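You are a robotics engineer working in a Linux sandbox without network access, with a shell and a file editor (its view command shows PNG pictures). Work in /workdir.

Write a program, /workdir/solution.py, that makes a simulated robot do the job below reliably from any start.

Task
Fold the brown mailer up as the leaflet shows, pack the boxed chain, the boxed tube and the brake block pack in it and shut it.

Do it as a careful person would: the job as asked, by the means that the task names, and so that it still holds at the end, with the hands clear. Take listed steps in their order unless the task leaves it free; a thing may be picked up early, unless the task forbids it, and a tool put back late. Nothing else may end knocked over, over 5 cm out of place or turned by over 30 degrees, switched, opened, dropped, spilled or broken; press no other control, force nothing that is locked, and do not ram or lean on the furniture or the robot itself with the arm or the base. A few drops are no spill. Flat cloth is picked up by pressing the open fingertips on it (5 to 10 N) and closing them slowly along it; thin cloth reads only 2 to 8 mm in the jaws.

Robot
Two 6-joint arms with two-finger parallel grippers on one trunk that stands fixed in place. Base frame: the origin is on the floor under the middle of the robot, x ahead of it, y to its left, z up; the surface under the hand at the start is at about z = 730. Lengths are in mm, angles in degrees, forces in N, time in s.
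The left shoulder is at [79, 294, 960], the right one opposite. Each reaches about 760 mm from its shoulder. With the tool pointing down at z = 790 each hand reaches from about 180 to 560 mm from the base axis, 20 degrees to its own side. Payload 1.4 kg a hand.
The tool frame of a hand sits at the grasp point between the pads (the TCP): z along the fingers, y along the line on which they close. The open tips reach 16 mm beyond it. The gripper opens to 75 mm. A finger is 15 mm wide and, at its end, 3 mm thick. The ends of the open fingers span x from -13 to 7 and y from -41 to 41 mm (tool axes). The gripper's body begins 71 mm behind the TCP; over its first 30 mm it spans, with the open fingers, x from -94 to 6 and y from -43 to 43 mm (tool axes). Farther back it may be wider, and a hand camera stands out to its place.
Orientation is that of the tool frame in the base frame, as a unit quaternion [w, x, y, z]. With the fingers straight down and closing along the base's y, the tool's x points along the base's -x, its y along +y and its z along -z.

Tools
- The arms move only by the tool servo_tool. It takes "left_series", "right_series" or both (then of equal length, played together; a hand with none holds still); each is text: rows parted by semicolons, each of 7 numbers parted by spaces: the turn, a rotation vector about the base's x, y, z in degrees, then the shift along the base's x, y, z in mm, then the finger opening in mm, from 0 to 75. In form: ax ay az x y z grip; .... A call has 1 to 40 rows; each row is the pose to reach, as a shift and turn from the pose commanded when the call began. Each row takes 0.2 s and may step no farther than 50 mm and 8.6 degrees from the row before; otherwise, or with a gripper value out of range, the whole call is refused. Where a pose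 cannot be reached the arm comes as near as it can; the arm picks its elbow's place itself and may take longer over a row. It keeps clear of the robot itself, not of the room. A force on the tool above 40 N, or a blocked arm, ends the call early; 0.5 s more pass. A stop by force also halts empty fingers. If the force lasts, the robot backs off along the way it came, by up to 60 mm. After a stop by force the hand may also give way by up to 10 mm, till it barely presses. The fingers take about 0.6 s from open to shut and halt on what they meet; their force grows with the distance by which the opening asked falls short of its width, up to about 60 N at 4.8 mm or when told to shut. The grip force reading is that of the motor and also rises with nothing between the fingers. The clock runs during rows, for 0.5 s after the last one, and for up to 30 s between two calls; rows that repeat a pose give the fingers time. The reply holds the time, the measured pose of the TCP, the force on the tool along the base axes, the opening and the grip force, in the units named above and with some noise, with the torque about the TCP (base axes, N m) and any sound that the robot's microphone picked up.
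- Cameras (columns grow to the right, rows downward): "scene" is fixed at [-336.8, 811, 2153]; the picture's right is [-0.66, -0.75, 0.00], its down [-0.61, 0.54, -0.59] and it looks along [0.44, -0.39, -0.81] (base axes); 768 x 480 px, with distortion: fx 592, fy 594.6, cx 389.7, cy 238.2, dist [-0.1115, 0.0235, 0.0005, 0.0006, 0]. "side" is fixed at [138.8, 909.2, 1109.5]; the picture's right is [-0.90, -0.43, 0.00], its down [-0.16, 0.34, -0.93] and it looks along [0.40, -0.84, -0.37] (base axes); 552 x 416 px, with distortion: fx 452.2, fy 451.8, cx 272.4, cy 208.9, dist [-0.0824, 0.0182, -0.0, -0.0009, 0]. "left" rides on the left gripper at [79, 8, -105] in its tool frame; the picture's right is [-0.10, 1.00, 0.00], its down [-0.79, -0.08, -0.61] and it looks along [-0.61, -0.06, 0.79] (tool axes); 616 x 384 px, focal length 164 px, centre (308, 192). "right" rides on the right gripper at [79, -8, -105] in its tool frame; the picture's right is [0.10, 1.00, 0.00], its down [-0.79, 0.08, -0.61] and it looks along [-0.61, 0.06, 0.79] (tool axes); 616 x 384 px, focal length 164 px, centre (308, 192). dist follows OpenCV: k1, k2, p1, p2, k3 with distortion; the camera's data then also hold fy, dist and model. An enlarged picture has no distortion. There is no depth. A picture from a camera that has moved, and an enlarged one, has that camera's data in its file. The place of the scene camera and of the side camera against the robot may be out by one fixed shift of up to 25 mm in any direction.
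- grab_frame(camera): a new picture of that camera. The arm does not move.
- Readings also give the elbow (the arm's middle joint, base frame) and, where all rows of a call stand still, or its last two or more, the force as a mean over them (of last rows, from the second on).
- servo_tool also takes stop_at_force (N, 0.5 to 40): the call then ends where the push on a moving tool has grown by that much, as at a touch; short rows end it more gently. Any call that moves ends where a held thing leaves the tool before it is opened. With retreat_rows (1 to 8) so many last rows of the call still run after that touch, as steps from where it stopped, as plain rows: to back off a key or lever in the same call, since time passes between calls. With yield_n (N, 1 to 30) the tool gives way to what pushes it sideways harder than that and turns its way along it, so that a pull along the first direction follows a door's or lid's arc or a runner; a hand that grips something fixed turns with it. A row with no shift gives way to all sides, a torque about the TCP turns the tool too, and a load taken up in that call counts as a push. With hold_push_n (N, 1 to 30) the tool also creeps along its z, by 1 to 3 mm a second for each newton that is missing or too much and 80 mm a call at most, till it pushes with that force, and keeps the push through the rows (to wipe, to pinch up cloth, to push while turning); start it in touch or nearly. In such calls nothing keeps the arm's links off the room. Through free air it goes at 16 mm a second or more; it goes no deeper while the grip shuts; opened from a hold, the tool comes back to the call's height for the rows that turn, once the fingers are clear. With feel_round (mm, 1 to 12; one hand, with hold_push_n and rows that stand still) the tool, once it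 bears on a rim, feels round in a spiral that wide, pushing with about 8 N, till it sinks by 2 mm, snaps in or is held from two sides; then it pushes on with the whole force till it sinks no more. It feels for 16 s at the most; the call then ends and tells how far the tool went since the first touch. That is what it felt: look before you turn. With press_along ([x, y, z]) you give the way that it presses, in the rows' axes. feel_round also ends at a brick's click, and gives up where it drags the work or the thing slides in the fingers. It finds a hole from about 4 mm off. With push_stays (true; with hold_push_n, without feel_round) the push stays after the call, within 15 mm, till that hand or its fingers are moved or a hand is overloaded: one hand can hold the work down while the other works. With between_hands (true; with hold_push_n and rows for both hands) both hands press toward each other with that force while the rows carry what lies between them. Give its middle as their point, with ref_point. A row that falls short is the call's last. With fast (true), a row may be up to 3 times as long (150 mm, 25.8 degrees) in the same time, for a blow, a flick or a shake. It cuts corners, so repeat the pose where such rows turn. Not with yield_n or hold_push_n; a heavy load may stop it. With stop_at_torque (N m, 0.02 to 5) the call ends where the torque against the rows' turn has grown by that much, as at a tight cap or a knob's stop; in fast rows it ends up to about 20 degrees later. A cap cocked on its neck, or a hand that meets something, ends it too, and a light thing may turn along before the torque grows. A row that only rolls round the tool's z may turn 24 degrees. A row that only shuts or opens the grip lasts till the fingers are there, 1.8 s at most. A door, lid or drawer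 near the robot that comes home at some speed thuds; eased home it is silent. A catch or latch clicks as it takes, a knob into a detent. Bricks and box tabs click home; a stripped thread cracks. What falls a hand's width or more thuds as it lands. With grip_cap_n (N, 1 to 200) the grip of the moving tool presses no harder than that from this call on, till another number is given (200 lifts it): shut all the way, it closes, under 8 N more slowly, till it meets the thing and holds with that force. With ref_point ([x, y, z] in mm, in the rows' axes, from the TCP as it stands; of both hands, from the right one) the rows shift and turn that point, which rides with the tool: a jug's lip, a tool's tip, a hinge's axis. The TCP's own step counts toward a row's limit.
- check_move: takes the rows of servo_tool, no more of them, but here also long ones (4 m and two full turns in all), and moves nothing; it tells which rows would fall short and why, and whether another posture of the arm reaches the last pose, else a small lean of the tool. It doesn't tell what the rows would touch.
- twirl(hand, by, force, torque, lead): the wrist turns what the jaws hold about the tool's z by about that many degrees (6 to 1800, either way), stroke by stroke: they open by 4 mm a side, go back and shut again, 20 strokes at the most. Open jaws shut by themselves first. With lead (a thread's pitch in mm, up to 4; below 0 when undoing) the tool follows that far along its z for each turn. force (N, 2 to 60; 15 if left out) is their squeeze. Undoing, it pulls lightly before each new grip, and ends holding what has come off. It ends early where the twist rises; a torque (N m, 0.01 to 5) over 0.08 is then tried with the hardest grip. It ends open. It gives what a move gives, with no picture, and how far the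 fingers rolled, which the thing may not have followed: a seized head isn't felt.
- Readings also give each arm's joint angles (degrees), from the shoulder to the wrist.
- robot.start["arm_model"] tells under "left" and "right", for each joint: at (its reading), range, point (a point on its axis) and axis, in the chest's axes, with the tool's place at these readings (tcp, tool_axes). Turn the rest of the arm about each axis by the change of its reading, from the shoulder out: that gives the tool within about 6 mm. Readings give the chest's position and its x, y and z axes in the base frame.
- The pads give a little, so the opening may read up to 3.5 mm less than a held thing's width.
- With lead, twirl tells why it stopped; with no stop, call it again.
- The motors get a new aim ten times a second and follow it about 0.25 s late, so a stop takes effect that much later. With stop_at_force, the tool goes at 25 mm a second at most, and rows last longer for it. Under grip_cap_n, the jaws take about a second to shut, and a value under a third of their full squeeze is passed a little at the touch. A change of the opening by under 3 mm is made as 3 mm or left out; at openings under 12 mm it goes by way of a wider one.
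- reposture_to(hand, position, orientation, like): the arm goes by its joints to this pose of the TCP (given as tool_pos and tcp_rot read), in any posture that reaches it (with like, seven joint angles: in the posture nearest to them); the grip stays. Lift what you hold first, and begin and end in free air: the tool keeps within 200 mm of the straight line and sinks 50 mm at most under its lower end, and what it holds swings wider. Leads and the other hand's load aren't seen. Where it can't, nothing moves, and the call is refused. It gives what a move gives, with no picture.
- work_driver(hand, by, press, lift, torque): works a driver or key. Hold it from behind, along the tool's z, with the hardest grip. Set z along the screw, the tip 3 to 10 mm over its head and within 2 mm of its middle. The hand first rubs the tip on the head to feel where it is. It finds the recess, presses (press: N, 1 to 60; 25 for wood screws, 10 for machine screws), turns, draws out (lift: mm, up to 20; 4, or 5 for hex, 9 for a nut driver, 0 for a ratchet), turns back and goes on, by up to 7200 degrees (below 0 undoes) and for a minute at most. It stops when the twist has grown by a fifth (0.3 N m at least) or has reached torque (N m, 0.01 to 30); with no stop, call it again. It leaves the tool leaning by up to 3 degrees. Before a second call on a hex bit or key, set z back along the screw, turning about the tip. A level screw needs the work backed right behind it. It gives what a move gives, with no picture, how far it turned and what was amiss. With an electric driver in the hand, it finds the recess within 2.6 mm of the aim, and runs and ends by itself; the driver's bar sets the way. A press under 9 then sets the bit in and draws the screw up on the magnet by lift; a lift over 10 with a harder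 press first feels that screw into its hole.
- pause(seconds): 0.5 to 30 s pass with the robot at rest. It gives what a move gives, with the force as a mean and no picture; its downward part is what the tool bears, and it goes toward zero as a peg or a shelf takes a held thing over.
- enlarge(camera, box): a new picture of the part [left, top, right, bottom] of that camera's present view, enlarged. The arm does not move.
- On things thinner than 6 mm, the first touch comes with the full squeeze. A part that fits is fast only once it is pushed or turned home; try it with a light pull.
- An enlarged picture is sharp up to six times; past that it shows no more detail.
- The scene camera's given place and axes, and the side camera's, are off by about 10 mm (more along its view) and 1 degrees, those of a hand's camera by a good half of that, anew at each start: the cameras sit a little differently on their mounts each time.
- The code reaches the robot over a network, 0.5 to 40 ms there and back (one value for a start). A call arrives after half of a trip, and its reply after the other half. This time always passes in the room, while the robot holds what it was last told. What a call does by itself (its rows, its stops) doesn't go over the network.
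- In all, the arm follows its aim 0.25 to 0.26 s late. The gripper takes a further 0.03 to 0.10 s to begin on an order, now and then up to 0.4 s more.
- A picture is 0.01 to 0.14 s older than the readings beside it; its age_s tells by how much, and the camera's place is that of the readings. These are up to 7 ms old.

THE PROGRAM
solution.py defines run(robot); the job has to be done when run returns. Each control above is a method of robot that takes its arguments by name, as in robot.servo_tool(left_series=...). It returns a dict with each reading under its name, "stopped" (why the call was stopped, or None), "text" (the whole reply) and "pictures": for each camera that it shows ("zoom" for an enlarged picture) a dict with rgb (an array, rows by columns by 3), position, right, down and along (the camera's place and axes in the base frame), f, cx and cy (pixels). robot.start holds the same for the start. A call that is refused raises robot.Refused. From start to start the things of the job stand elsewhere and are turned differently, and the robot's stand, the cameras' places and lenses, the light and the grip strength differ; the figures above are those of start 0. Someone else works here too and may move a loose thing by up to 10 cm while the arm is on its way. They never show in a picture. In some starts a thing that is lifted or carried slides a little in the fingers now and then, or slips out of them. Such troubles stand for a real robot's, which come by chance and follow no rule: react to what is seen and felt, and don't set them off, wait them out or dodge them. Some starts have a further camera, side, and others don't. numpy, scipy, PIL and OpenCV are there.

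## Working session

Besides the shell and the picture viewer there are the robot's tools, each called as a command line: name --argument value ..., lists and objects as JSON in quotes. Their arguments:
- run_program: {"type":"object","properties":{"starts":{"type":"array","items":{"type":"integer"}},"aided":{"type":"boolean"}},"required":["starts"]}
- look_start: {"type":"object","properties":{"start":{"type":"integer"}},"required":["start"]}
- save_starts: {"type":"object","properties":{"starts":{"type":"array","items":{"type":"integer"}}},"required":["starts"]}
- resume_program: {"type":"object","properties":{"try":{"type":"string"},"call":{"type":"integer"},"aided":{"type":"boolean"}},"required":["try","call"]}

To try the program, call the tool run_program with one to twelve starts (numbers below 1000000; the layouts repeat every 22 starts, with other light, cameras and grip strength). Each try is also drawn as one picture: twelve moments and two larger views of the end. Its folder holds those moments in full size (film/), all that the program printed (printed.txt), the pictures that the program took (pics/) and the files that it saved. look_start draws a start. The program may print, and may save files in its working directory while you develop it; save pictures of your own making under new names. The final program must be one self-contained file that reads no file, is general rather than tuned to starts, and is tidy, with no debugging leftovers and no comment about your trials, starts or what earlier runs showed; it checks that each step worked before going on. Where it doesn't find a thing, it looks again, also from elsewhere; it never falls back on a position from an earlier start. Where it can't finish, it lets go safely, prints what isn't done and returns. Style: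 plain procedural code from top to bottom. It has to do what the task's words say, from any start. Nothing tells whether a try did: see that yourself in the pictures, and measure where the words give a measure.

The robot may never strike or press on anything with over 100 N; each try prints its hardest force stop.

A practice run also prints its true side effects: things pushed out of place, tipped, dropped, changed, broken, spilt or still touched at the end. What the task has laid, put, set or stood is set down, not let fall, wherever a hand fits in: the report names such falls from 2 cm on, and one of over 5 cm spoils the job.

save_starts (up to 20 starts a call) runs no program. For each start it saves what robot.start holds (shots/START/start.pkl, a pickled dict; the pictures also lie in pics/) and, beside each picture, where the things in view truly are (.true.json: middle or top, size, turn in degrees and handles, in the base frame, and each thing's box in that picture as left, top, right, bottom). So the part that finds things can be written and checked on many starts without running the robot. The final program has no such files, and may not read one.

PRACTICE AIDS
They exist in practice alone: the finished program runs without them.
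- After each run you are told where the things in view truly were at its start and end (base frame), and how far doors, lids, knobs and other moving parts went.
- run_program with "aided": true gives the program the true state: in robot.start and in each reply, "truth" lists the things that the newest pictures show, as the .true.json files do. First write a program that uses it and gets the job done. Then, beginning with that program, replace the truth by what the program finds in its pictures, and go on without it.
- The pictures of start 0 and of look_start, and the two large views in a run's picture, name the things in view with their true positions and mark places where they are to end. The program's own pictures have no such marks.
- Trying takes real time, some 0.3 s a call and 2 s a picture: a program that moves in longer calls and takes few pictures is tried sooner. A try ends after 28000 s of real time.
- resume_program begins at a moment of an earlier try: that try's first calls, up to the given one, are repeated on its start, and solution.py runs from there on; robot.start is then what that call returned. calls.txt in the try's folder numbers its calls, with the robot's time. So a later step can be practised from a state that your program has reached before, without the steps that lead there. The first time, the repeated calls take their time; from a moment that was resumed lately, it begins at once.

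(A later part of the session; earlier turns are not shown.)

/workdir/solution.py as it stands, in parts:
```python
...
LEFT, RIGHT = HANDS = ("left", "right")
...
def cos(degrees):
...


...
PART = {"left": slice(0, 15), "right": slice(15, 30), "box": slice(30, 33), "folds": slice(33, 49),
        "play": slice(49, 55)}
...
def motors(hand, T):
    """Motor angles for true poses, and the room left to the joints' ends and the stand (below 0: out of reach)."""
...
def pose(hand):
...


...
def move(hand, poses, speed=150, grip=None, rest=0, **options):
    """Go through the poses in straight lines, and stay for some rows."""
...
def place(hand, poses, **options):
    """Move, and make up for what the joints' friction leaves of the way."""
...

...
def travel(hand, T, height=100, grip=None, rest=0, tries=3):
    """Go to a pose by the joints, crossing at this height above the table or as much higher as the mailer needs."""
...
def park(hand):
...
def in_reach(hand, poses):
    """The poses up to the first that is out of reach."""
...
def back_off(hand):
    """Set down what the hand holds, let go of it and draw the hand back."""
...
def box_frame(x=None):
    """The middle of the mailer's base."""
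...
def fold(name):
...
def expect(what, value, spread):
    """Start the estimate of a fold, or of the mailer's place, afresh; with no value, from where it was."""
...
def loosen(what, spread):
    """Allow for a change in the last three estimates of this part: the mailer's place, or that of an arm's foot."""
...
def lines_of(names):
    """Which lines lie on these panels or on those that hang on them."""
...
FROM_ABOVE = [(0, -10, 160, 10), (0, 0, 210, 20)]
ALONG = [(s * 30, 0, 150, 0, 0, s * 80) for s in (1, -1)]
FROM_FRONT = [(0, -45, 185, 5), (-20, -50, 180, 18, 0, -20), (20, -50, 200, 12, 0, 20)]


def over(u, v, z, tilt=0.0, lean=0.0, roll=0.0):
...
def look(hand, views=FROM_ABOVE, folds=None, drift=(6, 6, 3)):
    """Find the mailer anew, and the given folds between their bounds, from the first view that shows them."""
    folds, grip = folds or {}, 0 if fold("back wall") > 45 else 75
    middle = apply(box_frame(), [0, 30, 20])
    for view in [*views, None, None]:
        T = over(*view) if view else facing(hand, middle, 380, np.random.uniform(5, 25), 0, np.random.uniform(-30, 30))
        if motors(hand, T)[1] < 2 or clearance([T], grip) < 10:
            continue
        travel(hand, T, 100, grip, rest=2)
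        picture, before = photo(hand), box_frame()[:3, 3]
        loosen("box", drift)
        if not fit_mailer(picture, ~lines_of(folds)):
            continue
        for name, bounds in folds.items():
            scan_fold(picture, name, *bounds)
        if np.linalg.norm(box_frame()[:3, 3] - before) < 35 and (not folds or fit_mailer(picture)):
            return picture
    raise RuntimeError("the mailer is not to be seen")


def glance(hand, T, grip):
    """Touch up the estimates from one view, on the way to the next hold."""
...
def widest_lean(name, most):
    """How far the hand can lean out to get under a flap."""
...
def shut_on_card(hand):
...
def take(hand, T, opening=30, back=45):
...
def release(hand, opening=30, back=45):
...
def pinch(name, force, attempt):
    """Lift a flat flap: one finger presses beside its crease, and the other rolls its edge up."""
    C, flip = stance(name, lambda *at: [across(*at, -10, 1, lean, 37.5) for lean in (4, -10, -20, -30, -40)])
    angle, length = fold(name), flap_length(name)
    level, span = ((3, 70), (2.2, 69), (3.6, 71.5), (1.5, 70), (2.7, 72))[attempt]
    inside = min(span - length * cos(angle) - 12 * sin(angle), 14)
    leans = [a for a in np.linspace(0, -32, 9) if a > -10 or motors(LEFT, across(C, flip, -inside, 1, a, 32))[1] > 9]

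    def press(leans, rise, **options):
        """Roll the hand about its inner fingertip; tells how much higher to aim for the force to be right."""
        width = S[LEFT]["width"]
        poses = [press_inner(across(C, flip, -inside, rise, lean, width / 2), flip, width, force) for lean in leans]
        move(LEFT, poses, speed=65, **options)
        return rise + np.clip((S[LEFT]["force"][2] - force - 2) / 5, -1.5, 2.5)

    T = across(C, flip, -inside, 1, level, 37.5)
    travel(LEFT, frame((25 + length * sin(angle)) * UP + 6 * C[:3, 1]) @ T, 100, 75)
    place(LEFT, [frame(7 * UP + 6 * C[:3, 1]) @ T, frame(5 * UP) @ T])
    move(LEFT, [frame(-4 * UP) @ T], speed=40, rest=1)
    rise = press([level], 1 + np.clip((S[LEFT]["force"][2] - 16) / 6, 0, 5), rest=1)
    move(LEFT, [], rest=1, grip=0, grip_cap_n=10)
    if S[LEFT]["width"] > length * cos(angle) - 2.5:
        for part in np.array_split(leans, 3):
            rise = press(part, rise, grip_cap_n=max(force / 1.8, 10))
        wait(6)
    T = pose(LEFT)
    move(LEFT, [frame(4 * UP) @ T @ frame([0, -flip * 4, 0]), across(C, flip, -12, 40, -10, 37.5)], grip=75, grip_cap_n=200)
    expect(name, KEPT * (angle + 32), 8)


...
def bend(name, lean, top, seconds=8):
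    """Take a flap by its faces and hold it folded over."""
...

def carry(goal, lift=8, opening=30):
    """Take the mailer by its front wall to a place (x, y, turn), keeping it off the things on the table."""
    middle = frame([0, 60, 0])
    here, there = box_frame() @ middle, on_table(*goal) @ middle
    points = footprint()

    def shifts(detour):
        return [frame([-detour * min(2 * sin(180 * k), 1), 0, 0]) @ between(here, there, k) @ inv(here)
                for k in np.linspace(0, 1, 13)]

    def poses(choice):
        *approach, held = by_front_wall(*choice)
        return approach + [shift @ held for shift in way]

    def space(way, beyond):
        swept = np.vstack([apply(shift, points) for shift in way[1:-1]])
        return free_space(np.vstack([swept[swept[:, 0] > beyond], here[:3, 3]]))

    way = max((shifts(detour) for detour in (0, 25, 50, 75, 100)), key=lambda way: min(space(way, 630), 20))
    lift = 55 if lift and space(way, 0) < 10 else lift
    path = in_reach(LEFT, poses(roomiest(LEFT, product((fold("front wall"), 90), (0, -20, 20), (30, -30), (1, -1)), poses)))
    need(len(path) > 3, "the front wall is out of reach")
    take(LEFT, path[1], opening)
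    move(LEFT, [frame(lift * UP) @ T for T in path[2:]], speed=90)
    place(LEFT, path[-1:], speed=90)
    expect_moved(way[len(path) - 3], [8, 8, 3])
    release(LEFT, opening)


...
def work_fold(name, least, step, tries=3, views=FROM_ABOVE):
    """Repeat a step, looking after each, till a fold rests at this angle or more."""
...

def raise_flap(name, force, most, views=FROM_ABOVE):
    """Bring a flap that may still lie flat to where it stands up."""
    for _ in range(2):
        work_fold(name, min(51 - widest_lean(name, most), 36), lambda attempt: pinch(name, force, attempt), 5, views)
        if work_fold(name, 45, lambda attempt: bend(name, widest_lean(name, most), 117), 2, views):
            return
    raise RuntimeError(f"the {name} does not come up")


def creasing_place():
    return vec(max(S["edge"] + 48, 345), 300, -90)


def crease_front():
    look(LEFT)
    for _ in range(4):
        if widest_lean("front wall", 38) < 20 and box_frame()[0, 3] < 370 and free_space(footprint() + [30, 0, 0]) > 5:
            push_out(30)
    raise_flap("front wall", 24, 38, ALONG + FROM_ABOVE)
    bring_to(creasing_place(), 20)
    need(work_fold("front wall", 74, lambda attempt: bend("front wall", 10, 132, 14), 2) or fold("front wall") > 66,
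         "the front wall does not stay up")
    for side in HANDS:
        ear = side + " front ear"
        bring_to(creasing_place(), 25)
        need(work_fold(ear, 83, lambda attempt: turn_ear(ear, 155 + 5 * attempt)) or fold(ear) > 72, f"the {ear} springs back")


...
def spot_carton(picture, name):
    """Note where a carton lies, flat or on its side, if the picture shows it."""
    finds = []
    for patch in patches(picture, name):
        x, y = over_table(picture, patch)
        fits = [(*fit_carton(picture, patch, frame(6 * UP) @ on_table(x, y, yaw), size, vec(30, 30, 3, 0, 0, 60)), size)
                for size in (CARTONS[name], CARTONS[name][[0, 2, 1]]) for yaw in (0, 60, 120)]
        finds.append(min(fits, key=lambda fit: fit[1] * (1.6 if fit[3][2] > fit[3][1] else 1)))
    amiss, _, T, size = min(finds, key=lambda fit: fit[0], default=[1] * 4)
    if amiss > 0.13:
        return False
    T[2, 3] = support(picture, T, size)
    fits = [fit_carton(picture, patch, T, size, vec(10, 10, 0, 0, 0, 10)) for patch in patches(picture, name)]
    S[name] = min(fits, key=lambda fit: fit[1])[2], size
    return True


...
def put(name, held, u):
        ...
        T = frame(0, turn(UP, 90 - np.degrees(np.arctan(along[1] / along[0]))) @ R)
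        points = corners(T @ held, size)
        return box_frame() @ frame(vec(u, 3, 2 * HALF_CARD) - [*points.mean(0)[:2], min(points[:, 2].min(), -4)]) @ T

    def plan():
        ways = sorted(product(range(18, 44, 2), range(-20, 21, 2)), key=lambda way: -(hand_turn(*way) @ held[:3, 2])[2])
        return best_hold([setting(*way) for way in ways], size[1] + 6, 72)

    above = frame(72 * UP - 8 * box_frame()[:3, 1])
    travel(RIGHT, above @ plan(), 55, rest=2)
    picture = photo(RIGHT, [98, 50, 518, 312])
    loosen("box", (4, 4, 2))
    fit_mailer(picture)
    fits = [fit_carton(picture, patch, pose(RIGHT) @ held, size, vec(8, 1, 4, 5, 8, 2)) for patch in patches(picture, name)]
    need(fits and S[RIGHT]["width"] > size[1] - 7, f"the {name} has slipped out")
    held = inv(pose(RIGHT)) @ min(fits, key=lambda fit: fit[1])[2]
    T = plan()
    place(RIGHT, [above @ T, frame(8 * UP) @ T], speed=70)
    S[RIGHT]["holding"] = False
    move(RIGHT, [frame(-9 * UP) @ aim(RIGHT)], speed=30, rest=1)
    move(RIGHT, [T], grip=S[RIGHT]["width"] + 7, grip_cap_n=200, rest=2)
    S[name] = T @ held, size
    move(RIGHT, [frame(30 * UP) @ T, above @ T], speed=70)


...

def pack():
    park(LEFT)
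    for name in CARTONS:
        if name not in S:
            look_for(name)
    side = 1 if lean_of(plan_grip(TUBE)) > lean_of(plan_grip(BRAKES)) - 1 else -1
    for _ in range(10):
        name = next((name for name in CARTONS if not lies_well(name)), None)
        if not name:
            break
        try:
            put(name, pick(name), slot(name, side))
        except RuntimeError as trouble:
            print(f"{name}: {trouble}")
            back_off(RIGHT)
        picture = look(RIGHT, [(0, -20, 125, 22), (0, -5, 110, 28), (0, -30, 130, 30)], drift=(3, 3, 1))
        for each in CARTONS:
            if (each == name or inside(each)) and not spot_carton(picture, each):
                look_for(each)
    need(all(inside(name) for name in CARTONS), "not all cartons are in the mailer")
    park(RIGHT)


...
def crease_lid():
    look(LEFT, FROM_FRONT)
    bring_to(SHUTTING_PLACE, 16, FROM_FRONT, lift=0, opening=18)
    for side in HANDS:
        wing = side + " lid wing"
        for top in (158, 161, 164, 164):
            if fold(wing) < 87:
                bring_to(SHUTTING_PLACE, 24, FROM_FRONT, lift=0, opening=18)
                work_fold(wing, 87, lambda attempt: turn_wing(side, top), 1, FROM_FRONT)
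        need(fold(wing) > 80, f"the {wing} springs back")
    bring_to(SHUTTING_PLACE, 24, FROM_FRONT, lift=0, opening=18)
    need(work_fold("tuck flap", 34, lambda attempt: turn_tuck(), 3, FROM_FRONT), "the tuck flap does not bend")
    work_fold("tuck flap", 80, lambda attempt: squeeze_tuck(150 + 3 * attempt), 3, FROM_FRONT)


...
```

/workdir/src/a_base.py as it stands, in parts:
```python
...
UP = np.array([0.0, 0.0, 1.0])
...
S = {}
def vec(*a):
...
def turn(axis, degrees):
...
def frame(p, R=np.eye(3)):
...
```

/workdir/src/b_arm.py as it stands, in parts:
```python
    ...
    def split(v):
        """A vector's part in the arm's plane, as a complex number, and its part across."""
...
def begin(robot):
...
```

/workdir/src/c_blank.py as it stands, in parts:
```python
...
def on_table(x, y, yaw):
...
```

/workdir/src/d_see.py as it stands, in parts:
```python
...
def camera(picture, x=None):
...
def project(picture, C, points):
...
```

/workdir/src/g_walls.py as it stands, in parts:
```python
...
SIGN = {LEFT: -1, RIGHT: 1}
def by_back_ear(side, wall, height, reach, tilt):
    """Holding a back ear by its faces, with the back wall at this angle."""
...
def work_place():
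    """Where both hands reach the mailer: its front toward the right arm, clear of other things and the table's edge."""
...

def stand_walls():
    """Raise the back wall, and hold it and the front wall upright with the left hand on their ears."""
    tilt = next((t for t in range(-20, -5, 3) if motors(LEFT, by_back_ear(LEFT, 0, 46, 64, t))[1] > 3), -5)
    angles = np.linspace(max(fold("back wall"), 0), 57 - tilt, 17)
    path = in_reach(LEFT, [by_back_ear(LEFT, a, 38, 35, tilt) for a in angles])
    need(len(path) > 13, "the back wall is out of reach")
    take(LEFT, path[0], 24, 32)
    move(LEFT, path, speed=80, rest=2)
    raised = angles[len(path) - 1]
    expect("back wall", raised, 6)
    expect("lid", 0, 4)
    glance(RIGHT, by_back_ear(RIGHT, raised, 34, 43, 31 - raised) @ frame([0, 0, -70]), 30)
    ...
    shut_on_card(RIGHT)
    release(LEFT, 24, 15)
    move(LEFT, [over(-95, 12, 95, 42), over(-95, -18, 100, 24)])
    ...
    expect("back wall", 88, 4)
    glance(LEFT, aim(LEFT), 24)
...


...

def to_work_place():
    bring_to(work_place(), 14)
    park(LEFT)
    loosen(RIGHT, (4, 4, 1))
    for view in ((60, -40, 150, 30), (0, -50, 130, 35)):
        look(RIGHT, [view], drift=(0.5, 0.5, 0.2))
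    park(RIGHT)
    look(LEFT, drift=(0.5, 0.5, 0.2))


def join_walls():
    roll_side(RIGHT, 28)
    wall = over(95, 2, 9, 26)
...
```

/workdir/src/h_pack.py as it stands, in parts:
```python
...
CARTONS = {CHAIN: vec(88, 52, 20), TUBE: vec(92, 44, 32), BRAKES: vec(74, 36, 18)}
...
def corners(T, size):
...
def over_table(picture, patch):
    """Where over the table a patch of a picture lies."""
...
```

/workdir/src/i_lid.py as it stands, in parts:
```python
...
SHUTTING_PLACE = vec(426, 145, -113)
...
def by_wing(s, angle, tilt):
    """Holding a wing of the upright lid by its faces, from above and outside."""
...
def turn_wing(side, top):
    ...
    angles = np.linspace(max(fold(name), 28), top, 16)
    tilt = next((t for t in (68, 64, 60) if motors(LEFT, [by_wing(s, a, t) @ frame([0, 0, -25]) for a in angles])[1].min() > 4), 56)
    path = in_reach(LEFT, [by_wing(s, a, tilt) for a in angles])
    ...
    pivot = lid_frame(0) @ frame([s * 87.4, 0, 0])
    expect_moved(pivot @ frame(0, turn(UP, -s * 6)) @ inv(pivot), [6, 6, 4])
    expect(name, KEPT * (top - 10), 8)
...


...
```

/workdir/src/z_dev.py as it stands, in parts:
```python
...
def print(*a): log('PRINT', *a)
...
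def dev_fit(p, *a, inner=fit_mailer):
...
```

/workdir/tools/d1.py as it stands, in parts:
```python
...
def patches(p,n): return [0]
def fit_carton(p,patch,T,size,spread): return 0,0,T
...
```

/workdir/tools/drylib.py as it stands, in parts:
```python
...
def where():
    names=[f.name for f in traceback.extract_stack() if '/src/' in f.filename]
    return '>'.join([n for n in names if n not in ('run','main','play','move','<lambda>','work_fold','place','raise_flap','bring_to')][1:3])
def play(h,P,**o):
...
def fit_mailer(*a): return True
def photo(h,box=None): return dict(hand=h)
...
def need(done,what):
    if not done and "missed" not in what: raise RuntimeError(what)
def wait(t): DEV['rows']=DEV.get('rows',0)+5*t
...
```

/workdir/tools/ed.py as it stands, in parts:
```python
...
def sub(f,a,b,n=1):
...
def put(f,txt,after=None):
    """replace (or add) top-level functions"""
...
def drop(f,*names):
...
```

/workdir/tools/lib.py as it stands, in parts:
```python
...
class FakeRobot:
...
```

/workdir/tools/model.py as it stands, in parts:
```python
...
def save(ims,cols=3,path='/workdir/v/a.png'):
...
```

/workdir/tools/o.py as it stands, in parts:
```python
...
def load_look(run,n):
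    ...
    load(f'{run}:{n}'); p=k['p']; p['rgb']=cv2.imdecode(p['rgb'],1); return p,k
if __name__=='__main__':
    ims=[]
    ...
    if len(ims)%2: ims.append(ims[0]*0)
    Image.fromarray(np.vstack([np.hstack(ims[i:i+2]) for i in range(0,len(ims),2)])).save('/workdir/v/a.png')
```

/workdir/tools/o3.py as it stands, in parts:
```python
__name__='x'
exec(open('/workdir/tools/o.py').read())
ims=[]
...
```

```bash
cd /workdir && cat tools/lib.py; grep -n "spot\|MARK\|PRINT" runs/088_start2/log.txt | cut -c1-130; echo; grep -n "spot\|PRINT" runs/088_start11/log.txt | cut -c1-130
```

```text
import glob,pickle,json,sys
for _p in sorted(glob.glob('/workdir/src/*.py')): exec(compile(open(_p).read(),_p,'exec'))
class FakeRobot:
    def __init__(s,n): s.start=pickle.load(open(f'/workdir/shots/{n}/start.pkl','rb'))
def truth_of(n):
    T={}
    for f in glob.glob(f'/workdir/shots/{n}/pics/*.true.json'):
        for t in json.load(open(f))['things']: T[t['name']]=t
    return T
def log(*a): print(*a)
import builtins; print=builtins.print
def load(spec):
    run,name=spec.split(':'); run,_,s=run.partition('_'); d=glob.glob(f'/workdir/runs/{int(run):03d}_start{s or "*"}')[0]; S.clear()
    if name.isdigit():
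        states,free=pickle.load(open(f'{d}/states.pkl','rb')); S.update(pickle.loads(states[int(name)])[1]); S['free']=free
    else: S.update(pickle.load(open(f'{d}/mark_{name}.pkl','rb'))[1])
    return d
20:[45 65s] MARK survey real 99 M410,222,-29 
34:[128 249s] MARK crease_front real 546 M341,304,-90 BW=-0 FW=76 LFE=89 RFE=90
47:[200 436s] MARK crease_sides real 992 M330,310,-90 BW=-0 FW=78 LBE=92 LFE=88 LOW=32 RBE=94 RFE=89 ROW=32 RWT=1
52:[220 471s] MARK to_work_place real 1062 M383,174,-56 BW=-0 FW=78 LBE=92 LFE=88 LOW=32 RBE=94 RFE=89 ROW=32 RWT=1
55:[245 510s] MARK stand_walls real 1176 M391,177,-60 LBE=91 LFE=91 LOW=32 RBE=86 RFE=85 ROW=32 RWT=1
62:[288 586s] MARK join_walls real 1448 M389,178,-59 FW=89 LFE=90 LIW=94 LWT=86 RFE=90 RIW=100 RWT=80
63:[291 591s] spot chain at518,-118,739 err-4,-5,0,-0
64:[291 591s] spot tube at622,-97,739 SIDE err24,-16,6,-72
65:[291 591s] spot pack at448,-147,739 err-4,-5,0,-0
66:[293 595s] spot chain at515,-116,739 err-7,-3,0,0
69:[307 616s] spot chain in-5,8 err-1,1,0,0 true-5,3
70:[309 620s] spot tube at595,-86,739 err-3,-5,0,0
71:[311 623s] spot tube at595,-88,739 err-3,-7,0,0
74:[325 643s] spot chain in-5,4 err-5,-1,0,-0 true-6,4
75:[325 643s] spot tube in53,5 err2,2,0,-0 true51,-3
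76:[327 648s] spot pack at448,-146,739 err-4,-4,0,1
79:[341 668s] spot chain in-4,8 err1,-1,0,-0 true-5,3
80:[341 668s] spot tube FAILED
81:[343 671s] spot tube FAILED
82:[345 674s] spot tube FAILED
83:[347 676s] spot tube FAILED
84:[349 679s] spot tube FAILED
85:[351 681s] spot tube FAILED
86:[353 685s] spot tube in40,40 err27,31,0,17 true52,-4
87:[353 685s] spot pack in-61,13 err-1,0,0,-1 true-60,9
88:[354 688s] MARK pack real 1650 M390,178,-58 BW=89 FW=89 LBE=90 LFE=90 LIW=94 LOW=90 LWT=86
105:[466 979s] MARK crease_lid real 2673 M437,148,-112 FW=89 LFE=90 LIW=94 LLW=92 LWT=86 LID=-1 RFE=90 RIW=100 RLW=91 RWT=80 TF=90
110:[484 1042s] MARK shut_lid real 2839 M428,152,-113 FW=89 LFE=90 LIW=94 LLW=92 LWT=86 LID=91 RFE=90 RIW=100 RLW=91 RWT=80 TF=89
112:[486 1051s] MARK after real 2851 M428,152,-113 BW=91 FW=89 LBE=90 LFE=90 LIW=94 LLW=92 LOW=90 LWT=86 LID=91 RFE=90 TF=89

67:[317 663s] spot chain at355,-330,739 err0,0,0,1
68:[317 663s] spot tube FAILED
69:[317 663s] spot pack at356,-253,739 err1,1,0,-0
70:[319 665s] spot tube FAILED
71:[321 667s] spot tube FAILED
72:[323 670s] spot tube at353,-410,739 err-2,2,0,-0
73:[325 672s] spot chain at356,-329,739 err1,1,0,0
76:[339 694s] spot chain in-2,10 err12,5,0,-0 true-3,1
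77:[341 700s] spot tube at356,-412,739 err1,0,0,0
80:[355 722s] spot chain in-2,13 err13,8,0,-0 true-3,1
81:[355 722s] spot tube in55,9 err9,5,0,-0 true54,3
82:[357 726s] spot pack at356,-253,739 err1,1,0,-0
85:[371 748s] spot chain in-2,11 err13,5,0,-1 true-1,2
86:[371 748s] spot tube in55,10 err11,3,0,0 true54,3
87:[371 748s] spot pack in-58,7 err7,1,0,-0 true-58,6
```

```bash
cd /workdir && cat > tools/c1.py <<'E'
# c1.py RUN_s:call ... : carton patches + fits
exec(open('/workdir/tools/o.py').read().split("if __name__")[0])
ims=[]
for a in sys.argv[1:]:
    run,n=a.split(':'); p,k=load_look(run,n); S['x']=k['x'].copy()
    if 'args' in k: S['doubt']=k['doubt']; dev_fit.__kwdefaults__['inner'](p,*k['args'])
    im=p['rgb'].copy()
    for name in CARTONS:
        for patch in patches(p,name):
            cv2.polylines(im,[patch],True,(255,255,255),1)
            x,y=over_table(p,patch)
            fits=[(*fit_carton(p,patch,frame(6*UP)@on_table(x,y,yaw),size,vec(30,30,3,0,0,60)),size) for size in (CARTONS[name],CARTONS[name][[0,2,1]]) for yaw in (0,60,120)]
            print(a,name,[(round(f[0],2),round(f[1])) for f in fits])
            f=min(fits,key=lambda f:f[1]*(1.6 if f[3][2]>f[3][1] else 1))
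            cv2.polylines(im,[cv2.convexHull(project(p,camera(p),corners(f[2],f[3])).round().astype(np.int32))],True,(0,255,0),1)
    ims.append(cv2.resize(im,(616,384)))
if len(ims)%2: ims.append(ims[0]*0)
Image.fromarray(np.vstack([np.hstack(ims[i:i+2]) for i in range(0,len(ims),2)])).save('/workdir/v/a.png')
E
python3 tools/c1.py 88_2:341 88_2:291 88_2:325 88_11:317
```

```text
88_2:341 boxed chain [(np.float64(0.08), 1), (np.float64(0.08), 1), (np.float64(0.2), 76), (np.float64(0.58), 192), (np.float64(0.73), 220), (np.float64(0.27), 70)]
88_2:341 boxed tube [(np.float64(0.13), 1), (np.float64(0.13), 1), (np.float64(0.27), 33), (np.float64(0.84), 15), (np.float64(0.05), 20), (np.float64(0.3), 75)]
88_2:341 brake block pack [(np.float64(0.03), 6), (np.float64(0.03), 6), (np.float64(0.42), 136), (np.float64(0.09), 23), (np.float64(0.09), 23), (np.float64(0.53), 134)]
88_2:291 boxed chain [(np.float64(0.16), 79), (np.float64(0.02), 1), (np.float64(0.02), 1), (np.float64(0.07), 14), (np.float64(0.07), 14), (np.float64(0.07), 13)]
88_2:291 boxed tube [(np.float64(0.16), 16), (np.float64(0.16), 16), (np.float64(0.28), 66), (np.float64(0.09), 6), (np.float64(0.09), 2), (np.float64(0.64), 56)]
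88_2:291 brake block pack [(np.float64(0.01), 1), (np.float64(0.02), 1), (np.float64(0.02), 1), (np.float64(0.07), 12), (np.float64(0.07), 12), (np.float64(0.07), 12)]
88_2:325 boxed chain [(np.float64(0.08), 1), (np.float64(0.08), 1), (np.float64(0.54), 113), (np.float64(0.55), 177), (np.float64(0.81), 295), (np.float64(0.72), 113)]
88_2:325 boxed tube [(np.float64(0.12), 1), (np.float64(0.13), 1), (np.float64(0.3), 37), (np.float64(0.79), 14), (np.float64(0.3), 73), (np.float64(0.52), 96)]
88_11:317 boxed chain [(np.float64(0.01), 1), (np.float64(0.32), 240), (np.float64(0.3), 234), (np.float64(0.11), 105), (np.float64(0.11), 106), (np.float64(0.68), 942)]
88_11:317 boxed tube [(np.float64(0.18), 47), (np.float64(0.16), 80), (np.float64(0.31), 140), (np.float64(0.17), 48), (np.float64(0.19), 122), (np.float64(0.23), 245)]
88_11:317 brake block pack [(np.float64(0.01), 1), (np.float64(0.01), 2), (np.float64(0.01), 2), (np.float64(0.14), 98), (np.float64(0.14), 98), (np.float64(0.14), 99)]
```

View /workdir/v/a.png

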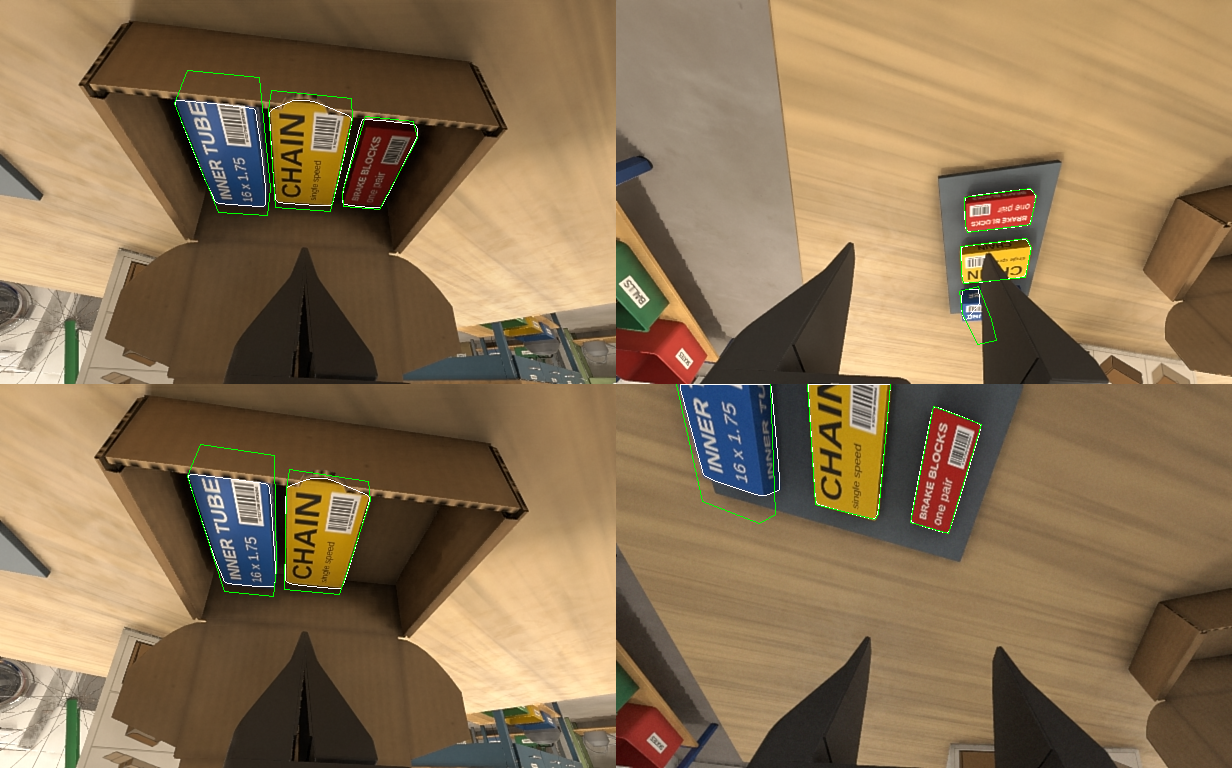

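```bash
cd /workdir && python3 tools/pin.py '088_*' '086_*' -e | cut -c1-170; grep -h "fit.*crease_sides\|fit raise_flap" runs/088_start{1,2,11}/log.txt | cut -c1-120
```

```text
/088_start0
  48 F pos [88, 89, 93, 94] lean [3, 3, 1, 1] Fz [19, 27, 27, 26, 23, 17, 10] w [69, 68, 68, 60, 0] > 12 26 38 15 13
/088_start1
  47 F pos [88, 90, 96, 95] lean [3, 3, 1, 2] Fz [18, 23, 24, 26, 27, 25, 23] w [70, 70, 67, 57, 57] > 13 27 34 15
  170 E pos [119, 120, 122, 121] lean [3, 3, 1, 2] Fz [8, 17, 19, 18, 15, 12, 10] w [61, 48, 47, 36, 2] > 22 37 51 81 118 68
  191 E pos [119, 120, 123, 122] lean [3, 2, 2, 2] Fz [7, 16, 18, 18, 16, 19, 17] w [62, 55, 47, 46, 45] > 92 37 50 64 35
088_start11
  48 F pos [90, 90, 97, 97] lean [3, 2, 1, 1] Fz [20, 23, 21, 25, 24, 20, 13] w [66, 65, 64, 46, 0] > 13 26 13 11
  61 F pos [88, 88, 95, 93] lean [2, 2, 0, 1] Fz [13, 23, 23, 21, 28, 23, 23] w [68, 67, 66, 57, 56] > 23 37 46 22
  166 E pos [119, 119, 122, 121] lean [3, 3, 2, 2] Fz [8, 14, 16, 15, 13, 16, 16] w [62, 58, 47, 46, 46] > 37 48 23 61 62 33
088_start14
  48 F pos [87, 88, 92, 91] lean [3, 3, 1, 2] Fz [9, 27, 25, 25, 27, 21, 12] w [67, 67, 66, 55, 0] > 12 26 12 11
/088_start2
  48 F pos [89, 89, 92, 91] lean [3, 3, 1, 2] Fz [11, 27, 26, 27, 27, 28, 28] w [70, 69, 68, 67, 67] > 12 26 40 19
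/086_start0
  48 F pos [89, 91, 94, 98] lean [4, 4, 3, 2] Fz [28, 21, 23] w [58] >
  57 F pos [91, 93, 95, 99] lean [4, 4, 3, 2] Fz [29, 20, 19] w [58] >
  66 F pos [89, 92, 95, 97] lean [4, 4, 2, 2] Fz [29, 21, 19] w [61] >
  75 F pos [88, 91, 93, 98] lean [4, 4, 2, 2] Fz [30, 18, 20] w [61] >
  84 F pos [88, 91, 94, 98] lean [4, 4, 3, 2] Fz [29, 21, 20] w [59] >
  121 F pos [87, 90, 92, 97] lean [5, 4, 3, 2] Fz [31, 18, 18] w [58] >
  130 F pos [89, 91, 94, 98] lean [5, 4, 3, 2] Fz [29, 17, 22] w [58] >
  139 F pos [89, 92, 94, 97] lean [4, 4, 3, 2] Fz [27, 18, 21] w [61] >
  148 F pos [88, 91, 93, 97] lean [5, 4, 3, 2] Fz [31, 16, 18] w [58] >
  157 F pos [89, 92, 93, 97] lean [5, 4, 2, 2] Fz [32, 17, 18] w [61] >
086_start18
  48 F pos [90, 91, 92, 94] lean [4, 4, 2, 2] Fz [11, 27, 28] w [63] >
  57 F pos [89, 90, 92, 95] lean [4, 4, 2, 2] Fz [8, 26, 28, 26, 23, 18, 14] w [65, 64, 63, 35, 0] > 13 26 11 10
  70 F pos [91, 92, 93, 95] lean [4, 4, 2, 2] Fz [10, 27, 28] w [61] >
  79 F pos [91, 92, 94, 95] lean [4, 4, 2, 2] Fz [9, 28, 27, 24, 22, 21, 22] w [62, 61, 61, 56, 56] > 23 36 46 23
  92 F pos [91, 92, 93, 94] lean [4, 4, 2, 3] Fz [10, 28, 29] w [58] >
/086_start2
  48 F pos [89, 90, 94, 95] lean [5, 4, 2, 2] Fz [14, 28, 27, 24, 25, 27, 26] w [67, 67, 66, 64, 64] > 12 26 39 18
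/086_start3
  48 F pos [87, 88, 94, 99] lean [5, 5, 3, 1] Fz [19, 24, 24] w [60] >
  57 F pos [88, 89, 96, 100] lean [5, 4, 2, 1] Fz [16, 26, 25] w [62] >
  66 F pos [88, 88, 95, 100] lean [5, 4, 2, 1] Fz [15, 28, 25] w [58] >
  75 F pos [85, 87, 94, 100] lean [5, 5, 3, 1] Fz [18, 25, 26] w [59] >
  84 F pos [86, 88, 95, 101] lean [5, 5, 3, 1] Fz [15, 27, 26] w [58] >
  123 F pos [87, 88, 94, 98] lean [5, 5, 2, 1] Fz [19, 27, 25, 24, 20, 15, 15] w [63, 62, 58, 31, 0] > 13 12 6 5
  136 F pos [86, 87, 95, 101] lean [5, 5, 3, 1] Fz [18, 27, 26] w [58] >
  145 F pos [87, 89, 95, 100] lean [5, 5, 2, 1] Fz [19, 24, 23] w [58] >
  154 F pos [90, 91, 98, 101] lean [4, 3, 1, 1] Fz [16, 20, 20, 24, 23, 20, 20] w [64, 63, 63, 57, 57] > 19 32 38 17
  167 F pos [89, 90, 98, 101] lean [4, 3, 2, 1] Fz [16, 20, 20] w [58] >
  268 E pos [119, 119, 122, 125] lean [4, 4, 2, 2] Fz [6, 16, 16, 14, 13, 15, 15] w [54, 50, 47, 47, 47] > 23 38 50 62 33
  305 E pos [119, 120, 123, 125] lean [5, 5, 3, 3] Fz [6, 16, 16] w [48] >
  314 E pos [118, 118, 122, 126] lean [5, 5, 3, 2] Fz [7, 16, 15] w [48] > 24 23
  323 E pos [119, 120, 124, 127] lean [5, 5, 2, 3] Fz [7, 16, 15, 12, 13, 10, 9] w [56, 46, 45, 20, 2] > 40 54 99 119 68
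```

```bash
cd /workdir && cat > /tmp/e.py <<'E'
import sys; sys.path.insert(0,'/workdir/tools')
from ed import *
sub('e_look','ALONG = [(s * 30, 0, 150, 0, 0, s * 80) for s in (1, -1)]','AT_FRONT_EDGE = [(0, -100, 150, 15), (0, -70, 160, 12), (0, -40, 170, 10)]')
sub('e_look','(20, -50, 200, 12, 0, 20)]\n','(20, -50, 200, 12, 0, 20)]\nINTO_BOX = [(0, -20, 125, 22), (0, -5, 110, 28), (0, -30, 130, 30)]\n')
sub('e_look','if not fit_mailer(picture, ~lines_of(folds)):','if not fit_mailer(picture, ~lines_of(folds), 108 if view else 144):')
sub('e_look','for view in [*views, None, None]:','for view in [*views, None, None, *views[:1], None]:')
sub('f_crease','raise_flap("front wall", 24, 38, ALONG + FROM_ABOVE)','raise_flap("front wall", 26, 38, AT_FRONT_EDGE + FROM_ABOVE)')
sub('f_crease','''    move(LEFT, [], rest=1, grip=0, grip_cap_n=10)
''','''    move(LEFT, [], rest=2, grip=length * cos(angle) - 8, grip_cap_n=11)
''')
sub('f_crease','rise = press(part, rise, grip_cap_n=max(force / 1.8, 10))','rise = press(part, rise)')
sub('f_crease','''    T = pose(LEFT)
    move(LEFT, [frame(4 * UP) @ T @ frame([0, -flip * 4, 0]), across''','''    T = frame(6 * UP) @ pose(LEFT) @ frame([0, flip * (S[LEFT]["width"] - 77) / 2, 0])
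    move(LEFT, [T, across''')
put('f_crease','''
def raise_flap(name, force, most, views=FROM_ABOVE):
    """Bring a flap that may still lie flat to where it stands up."""
    least = 0
    for _ in range(4):
        least = max(least, min(53 - widest_lean(name, most), 36))
        work_fold(name, least, lambda attempt: pinch(name, force, attempt), 5, views)
        if work_fold(name, 45, lambda attempt: bend(name, widest_lean(name, most), 117), 1, views):
            return
        least = min(fold(name) + 3, 36)
    raise RuntimeError(f"the {name} does not come up")
''')
put('f_crease','''
def lies_at(goal, slack):
    """Whether the mailer lies within this slack of a place (mm, and half as many degrees)."""
    miss = S["x"][PART["box"]] - goal
    return np.hypot(*miss[:2]) < slack and abs((miss[2] + 180) % 360 - 180) < slack / 2


def bring_to(goal, slack):
    """Carry the mailer to a place unless it lies there; once it is a box, it slides."""
    boxed = fold("back wall") > 45
    for _ in range(4):
        if lies_at(goal, slack):
            return
        try:
            carry(goal, *((0, 18) if boxed else (8, 30)))
        except RuntimeError as trouble:
            print(f"carrying the mailer: {trouble}")
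            back_off(LEFT)
        expect("front wall", None, 3)
        look(LEFT, FROM_FRONT if boxed else FROM_ABOVE)
''',after='work_fold')
sub('f_crease','def carry(goal, lift=8, opening=30):','def carry(goal, lift, opening):')
sub('i_lid',', FROM_FRONT, lift=0, opening=18)',')',0)
sub('i_lid','(158, 161, 164, 164)','(160, 162, 164, 164)')
put('b_arm','''
def insist(step, recover, tries=3):
    """Do a step; where it fails, recover and try again."""
    for _ in range(tries - 1):
        try:
            return step()
        except RuntimeError as trouble:
            print(f"once more: {trouble}")
            recover()
    return step()
''')
put('g_walls','''
def take_back_ear():
    """Take the left back ear where both hands reach it; tells the way that raises the back wall, and to what angle."""
    tilt = next((t for t in range(-20, -5, 3) if motors(LEFT, by_back_ear(LEFT, 0, 46, 64, t))[1] > 3), -5)
    angles = np.linspace(max(fold("back wall"), 0), 57 - tilt, 17)
    path = in_reach(LEFT, [by_back_ear(LEFT, a, 38, 35, tilt) for a in angles])
    need(len(path) > 13, "the back wall is out of reach")
    take(LEFT, path[0], 24, 32)
    return path, angles[len(path) - 1]


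def start_over():
    back_off(LEFT)
    look(LEFT, folds={"left back ear": (40, 130)})
    to_work_place()


def take_other_ear(tilt):
    glance(RIGHT, by_back_ear(RIGHT, fold("back wall"), 34, 43, tilt) @ frame([0, 0, -70]), 30)
    place(RIGHT, [by_back_ear(RIGHT, fold("back wall"), 34, 43, tilt)])
    shut_on_card(RIGHT)
''',after='work_place')
s=open('/workdir/src/g_walls.py').read()
a=s.index('    tilt = next((t for t in range(-20',s.index('def stand_walls')); b=s.index('    release(LEFT, 24, 15)')
s=s[:a]+'''    path, raised = insist(take_back_ear, start_over)
    move(LEFT, path, speed=80, rest=2)
    expect("back wall", raised, 6)
    expect("lid", 0, 4)
    insist(lambda: take_other_ear(31 - raised), lambda: back_off(RIGHT))
'''+s[b:]
open('/workdir/src/g_walls.py','w').write(s)
drop('g_walls','to_work_place')
put('g_walls','''
def to_work_place():
    S["work place"] = work_place()
    bring_to(S["work place"], 14)
    park(LEFT)
    loosen(RIGHT, (4, 4, 1))
    for view in ((60, -40, 150, 30), (0, -50, 130, 35)):
        look(RIGHT, [view], drift=(0.5, 0.5, 0.2))
    park(RIGHT)
    look(LEFT, drift=(0.5, 0.5, 0.2))
    bring_to(S["work place"], 22)
''',after='work_place')
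sub('h_pack','''    amiss, _, T, size = min(finds, key=lambda fit: fit[0], default=[1] * 4)
    if amiss > 0.13:''','''    amiss, cost, T, size = min(finds, key=lambda fit: fit[0], default=[1] * 4)
    if amiss > (0.2 if cost < 5 else 0.13):''')
sub('h_pack','''    above = frame(72 * UP - 8 * box_frame()[:3, 1])
    travel(RIGHT, above @ plan(), 55, rest=2)
    picture = photo(RIGHT, [98, 50, 518, 312])
    loosen("box", (4, 4, 2))
    fit_mailer(picture)
''','''    def above(T):
        return frame(72 * UP - 8 * box_frame()[:3, 1]) @ T

    def arrive():
        travel(RIGHT, above(plan()), 55, rest=2)
        picture, before = photo(RIGHT, [98, 50, 518, 312]), S["x"][PART["box"]].copy()
        loosen("box", (4, 4, 2))
        return picture, fit_mailer(picture) and lies_at(before, 20)

    picture, there = arrive()
    if not there:
        look_into_box()
        picture, _ = arrive()
''')
sub('h_pack','above @ T','above(T)',0)
put('h_pack','''
def look_into_box():
    """Look into the mailer, once the left hand has fetched it back if it has got away."""
    picture = look(RIGHT, INTO_BOX, drift=(3, 3, 1))
    if lies_at(S["work place"], 32):
        return picture
    park(RIGHT)
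    look(LEFT, FROM_FRONT)
    bring_to(S["work place"], 14)
    park(LEFT)
    return look(RIGHT, INTO_BOX)
''',after='pick')
sub('h_pack','picture = look(RIGHT, [(0, -20, 125, 22), (0, -5, 110, 28), (0, -30, 130, 30)], drift=(3, 3, 1))\n        for','picture = look_into_box()\n        for')
sub('h_pack','def pack():\n    park(LEFT)','def pack():\n    bring_to(S["work place"], 28)\n    park(LEFT)')
E
python3 /tmp/e.py && sed -i 's/"missed" not in what/"missed" not in what and "click" not in what/' tools/drylib.py && time python3 tools/d1.py 2>&1 | cut -c1-220
cat > tools/final.py <<'E'
import glob
txt='\n\n'.join(open(p).read() for p in sorted(glob.glob('/workdir/src/[a-j]_*.py')))
compile(txt,'solution.py','exec'); open('/workdir/solution.py','w').write(txt); print(txt.count('\n'),'lines')
E
grep -h "MARK join_walls\|MARK to_work" runs/08[68]*/log.txt | cut -c1-70
```

```text
0 868 {}
right lid wing: the wing is out of reach
right lid wing: the wing is out of reach
right lid wing: the wing is out of reach
right lid wing: the wing is out of reach
crease_lid the right lid wing springs back
1 732 {}
right lid wing: the wing is out of reach
right lid wing: the wing is out of reach
right lid wing: the wing is out of reach
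right lid wing: the wing is out of reach
crease_lid the right lid wing springs back
2 709 {}
3 887 {}
4 864 {}
5 856 {}
6 865 {}
7 877 {}
8 927 {}
right lid wing: the wing is out of reach
right lid wing: the wing is out of reach
right lid wing: the wing is out of reach
right lid wing: the wing is out of reach
crease_lid the right lid wing springs back
9 722 {}
10 873 {}
11 882 {}
12 900 {}
right lid wing: the wing is out of reach
right lid wing: the wing is out of reach
right lid wing: the wing is out of reach
right lid wing: the wing is out of reach
crease_lid the right lid wing springs back
13 711 {}
right lid wing: the wing is out of reach
right lid wing: the wing is out of reach
right lid wing: the wing is out of reach
right lid wing: the wing is out of reach
crease_lid the right lid wing springs back
14 726 {}
15 852 {}
16 858 {}
right lid wing: the wing is out of reach
right lid wing: the wing is out of reach
right lid wing: the wing is out of reach
right lid wing: the wing is out of reach
crease_lid the right lid wing springs back
17 710 {}
right lid wing: the wing is out of reach
right lid wing: the wing is out of reach
right lid wing: the wing is out of reach
right lid wing: the wing is out of reach
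crease_lid the right lid wing springs back
18 738 {}
19 882 {}
[260 604s] MARK to_work_place real 1011 M379,183,-54 BW=-0 FW=78 LBE=9
[220 492s] MARK to_work_place real 882 M384,173,-56 BW=0 FW=78 LBE=93 
[363 797s] MARK to_work_place real 1232 M418,151,-58 BW=0 FW=77 LBE=89
[426 908s] MARK join_walls real 1420 M432,154,-63 FW=89 LFE=90 LIW=97 
[247 527s] MARK to_work_place real 1112 M406,152,-58 BW=-0 FW=76 LBE=9
[315 645s] MARK join_walls real 1526 M413,156,-64 FW=89 LFE=90 LIW=98 
[246 540s] MARK to_work_place real 1189 M400,151,-59 BW=-0 FW=78 LBE=9
[314 657s] MARK join_walls real 1612 M407,157,-61 FW=91 LFE=90 LIW=98 
[220 471s] MARK to_work_place real 1062 M383,174,-56 BW=-0 FW=78 LBE=9
[288 586s] MARK join_walls real 1448 M389,178,-59 FW=89 LFE=90 LIW=94 
real	1m1.405s
user	1m1.249s
sys	0m0.192s
```

```bash
cd /workdir && cat > /tmp/w.py <<'E'
exec(open('/workdir/tools/drylib.py').read())
begin(FakeRobot(1))
for yaw in (-101,-107,-113,-119,-125):
  for dx,dy in ((0,0),(-20,0),(20,0),(0,20),(0,-20)):
    expect('box',[426+dx,145+dy,yaw],1); expect('back wall',90,1); o=[]
    for s in (-1,1):
      for t in (68,56,44):
        P=[by_wing(s,a,t) for a in np.linspace(28,162,16)]; q,r=motors(L,P); _,r2=motors(L,[T@frame([0,0,-25]) for T in P])
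        o.append(f'{r[0]:4.0f}{r.min():4.0f}{r[-1]:4.0f}{r2.min():4.0f}')
    print(yaw,f'{dx:4d}{dy:4d}','|'.join(o))
print(motors(L,by_wing(1,28,60)),S[L]['chain']['range'])
E
python3 /tmp/w.py; grep -h "fit" runs/088_start{2,11}/log.txt | awk -F'[][ ]' '$2>354' | cut -c1-110 | head -5; for s in 2 11; do grep -h "turn_wing\|take>\|carry" runs/088_start$s/trace.txt | awk -F'[][ ]' '$2>372' | grep -o "^.[0-9]* \| M[0-9,-]*" | tr -d '\n' | sed 's/\(\[[0-9]* \)*\[/ [/g'; echo; done
```

```text
-101    0   0   20   7  11   3|  32  18  23  15|  42  29  29  23| -32 -32  25 -48|  -5  -5  37 -16|   5   5  49  -3
-101  -20   0   20   3   8  -1|  32  14  20  11|  42  27  28  24| -24 -24  25 -43|  -3  -3  37 -13|   7   7  49  -0
-101   20   0   20  12  15   7|  33  23  25  19|  40  28  28  22| -37 -37  25 -54|  -8  -8  37 -26|   3   3  48  -7
-101    0  20   20   7  17   2|  32  18  27  15|  38  31  33  27| -13 -13  24 -25|   3   3  36  -5|  12  12  48   5
-101    0 -20   21   6   6  -0|  33  19  19  14|  45  25  25  19| -52 -52  27 -68| -23 -23  38 -38|  -3  -3  50 -19
-107    0   0   20  10  20   5|  30  20  32  17|  34  34  36  28|  -4  -4  22 -14|  10  10  34   2|  16  16  47   9
-107  -20   0   20   5  20   1|  29  16  30  13|  35  29  36  28|  -5  -5  22 -15|   9   9  35   1|  16  16  47  10
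-107   20   0   20  14  20   9|  31  25  32  22|  31  31  35  25|  -3  -3  22 -14|  10  10  34   2|  15  15  46   8
-107    0  20   15   9  20   4|  25  20  32  16|  30  30  40  24|   3   3  21  -5|  16  16  34   8|  21  21  46  15
-107    0 -20   20  11  20   6|  32  21  29  18|  37  32  32  26| -15 -15  24 -33|   2   2  35  -7|  10  10  48   3
-113    0   0   10  10  20   3|  22  22  33  15|  25  25  43  19|  10  10  20   3|  22  22  33  15|  25  25  43  19
-113  -20   0    9   7  20   2|  21  18  33  15|  28  28  44  22|   5   5  21  -2|  18  18  33  13|  25  25  45  19
-113   20   0   10  10  21  -0|  19  19  33  11|  21  21  42  15|  16  15  20   7|  24  24  33  16|  25  25  39  19
-113    0  20    4   4  21  -4|  17  17  33   9|  22  22  46  15|  14   9  20   4|  25  20  32  16|  30  30  41  24
-113    0 -20   16  12  20   8|  26  23  32  20|  28  28  39  22|   6   6  21  -4|  17  17  34   9|  20  20  45  14
-119    0   0   -4  -4  22 -15|  10  10  35   1|  16  16  47   9|  20  10  20   5|  30  20  32  17|  34  34  36  28
-119  -20   0   -1  -1  22  -9|  13  13  34   6|  20  20  46  13|  16   6  20   1|  26  17  32  14|  33  30  39  27
-119   20   0  -12 -12  23 -31|   4   4  35  -5|  11  11  47   3|  20  14  20   9|  32  24  32  21|  34  32  32  26
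-119    0  20  -12 -12  23 -23|   4   4  35  -4|  12  12  48   5|  20   7  18   2|  32  18  28  15|  38  31  34  28
-119    0 -20    3   3  21  -7|  14  14  34   7|  19  19  46  12|  18  12  20   7|  27  23  32  20|  30  30  38  24
-125    0   0  -32 -32  25 -49|  -5  -5  37 -17|   5   5  49  -3|  20   7  11   3|  32  18  23  15|  42  29  29  23
-125  -20   0  -16 -16  24 -28|   1   1  36  -7|  11  11  48   4|  20   4  12  -1|  32  15  24  10|  39  28  31  26
-125   20   0  -51 -51  26 -67| -23 -23  38 -38|  -4  -4  49 -22|  20  10  10   3|  33  22  22  15|  43  25  25  19
-125    0  20  -42 -42  27 -58| -11 -11  38 -28|   2   2  50  -7|  20   5   5  -2|  33  16  18  13|  45  26  26  21
-125    0 -20  -19 -19  24 -39|   0   0  36 -10|   8   8  48   1|  20  10  18   6|  32  21  27  18|  38  31  31  25
(array([ 59.8,  37. ,  91.1,  46.2, 149.8,  83.5]), np.float64(28.158318037132602)) [[-148.  173.]
 [ -88.  118.]
 [   2.  175.]
 [ -88.   88.]
 [   2.  178.]
 [-118.  118.]]
[356 692s] fit look l ok 72/99:0.24 err-4,-2,-1
[368 708s] fit look l ok 75/104:0.23 err-3,-2,0
[381 752s] fit look l ok 62/82:0.26 err-5,-3,0 LLW=89
[381 752s] fit look l ok 70/93:0.25 err-4,-3,0 LLW=86
[394 794s] fit look l ok 66/94:0.21 err-4,-4,-1 LLW=91
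 [373  M443,137,-108 [374  M448,139,-103 [376  M449,138,-104 [386  M449,137,-103 [387  M447,137,-102 [389  M450,135,-103 [399  M435,144,-112 [400  M435,144,-113 [401  M434,145,-113 [402  M434,146,-113 [410  M437,145,-114 [411  M446,146,-119 [412  M445,148,-122 [414  M449,147,-120 [424  M449,150,-122 [425  M451,151,-123 [427  M455,149,-121 [436  M456,148,-121 [437  M439,148,-113 [439  M436,148,-112 [442 
 [378  M407,158,-61 [379  M419,144,-110 [380  M419,144,-111 [381  M420,144,-113 [390  M422,142,-112 [391  M431,133,-106 [392  M436,133,-101 [394  M437,133,-102 [404  M439,133,-99 [405  M440,133,-98 [407  M442,131,-100 [417  M426,141,-112 [419  M426,142,-112 [428  M430,141,-113 [429  M430,142,-115 [430  M429,143,-117 [432  M431,143,-115 [435 
```

```bash
cd /workdir && cat > /tmp/e.py <<'E'
import sys; sys.path.insert(0,'/workdir/tools')
from ed import *
sub('i_lid','(68, 64, 60) if','range(68, 48, -4) if')
sub('i_lid','.min() > 4), 56)','.min() > 4), 48)')
sub('i_lid','turn(UP, -s * 6)','turn(UP, -s * 7)')
sub('i_lid','''    bring_to(SHUTTING_PLACE, 16)
''','')
sub('i_lid','''                bring_to(SHUTTING_PLACE, 24)''','''                bring_to(SHUTTING_PLACE - [0, 0, 3 * SIGN[side]], 24 if fold(wing) > 60 else 16)''')
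E
python3 /tmp/e.py && python3 tools/d1.py 2>&1 | cut -c1-220 | tr '\n' ' '; python3 tools/build.py survey,crease_front,crease_sides,to_work_place,stand_walls,join_walls,pack,crease_lid,shut_lid,after
```

```text
0 874 {} 1 913 {'squeeze_tuck>go_through': -1} 2 869 {} 3 892 {} 4 901 {} 5 891 {} 6 884 {} 7 897 {} 8 930 {} 9 885 {} 10 895 {} 11 906 {} 12 918 {} 13 874 {} 14 887 {} 15 890 {} 16 879 {} 17 888 {} 18 908 {} 19 905 {} 
```

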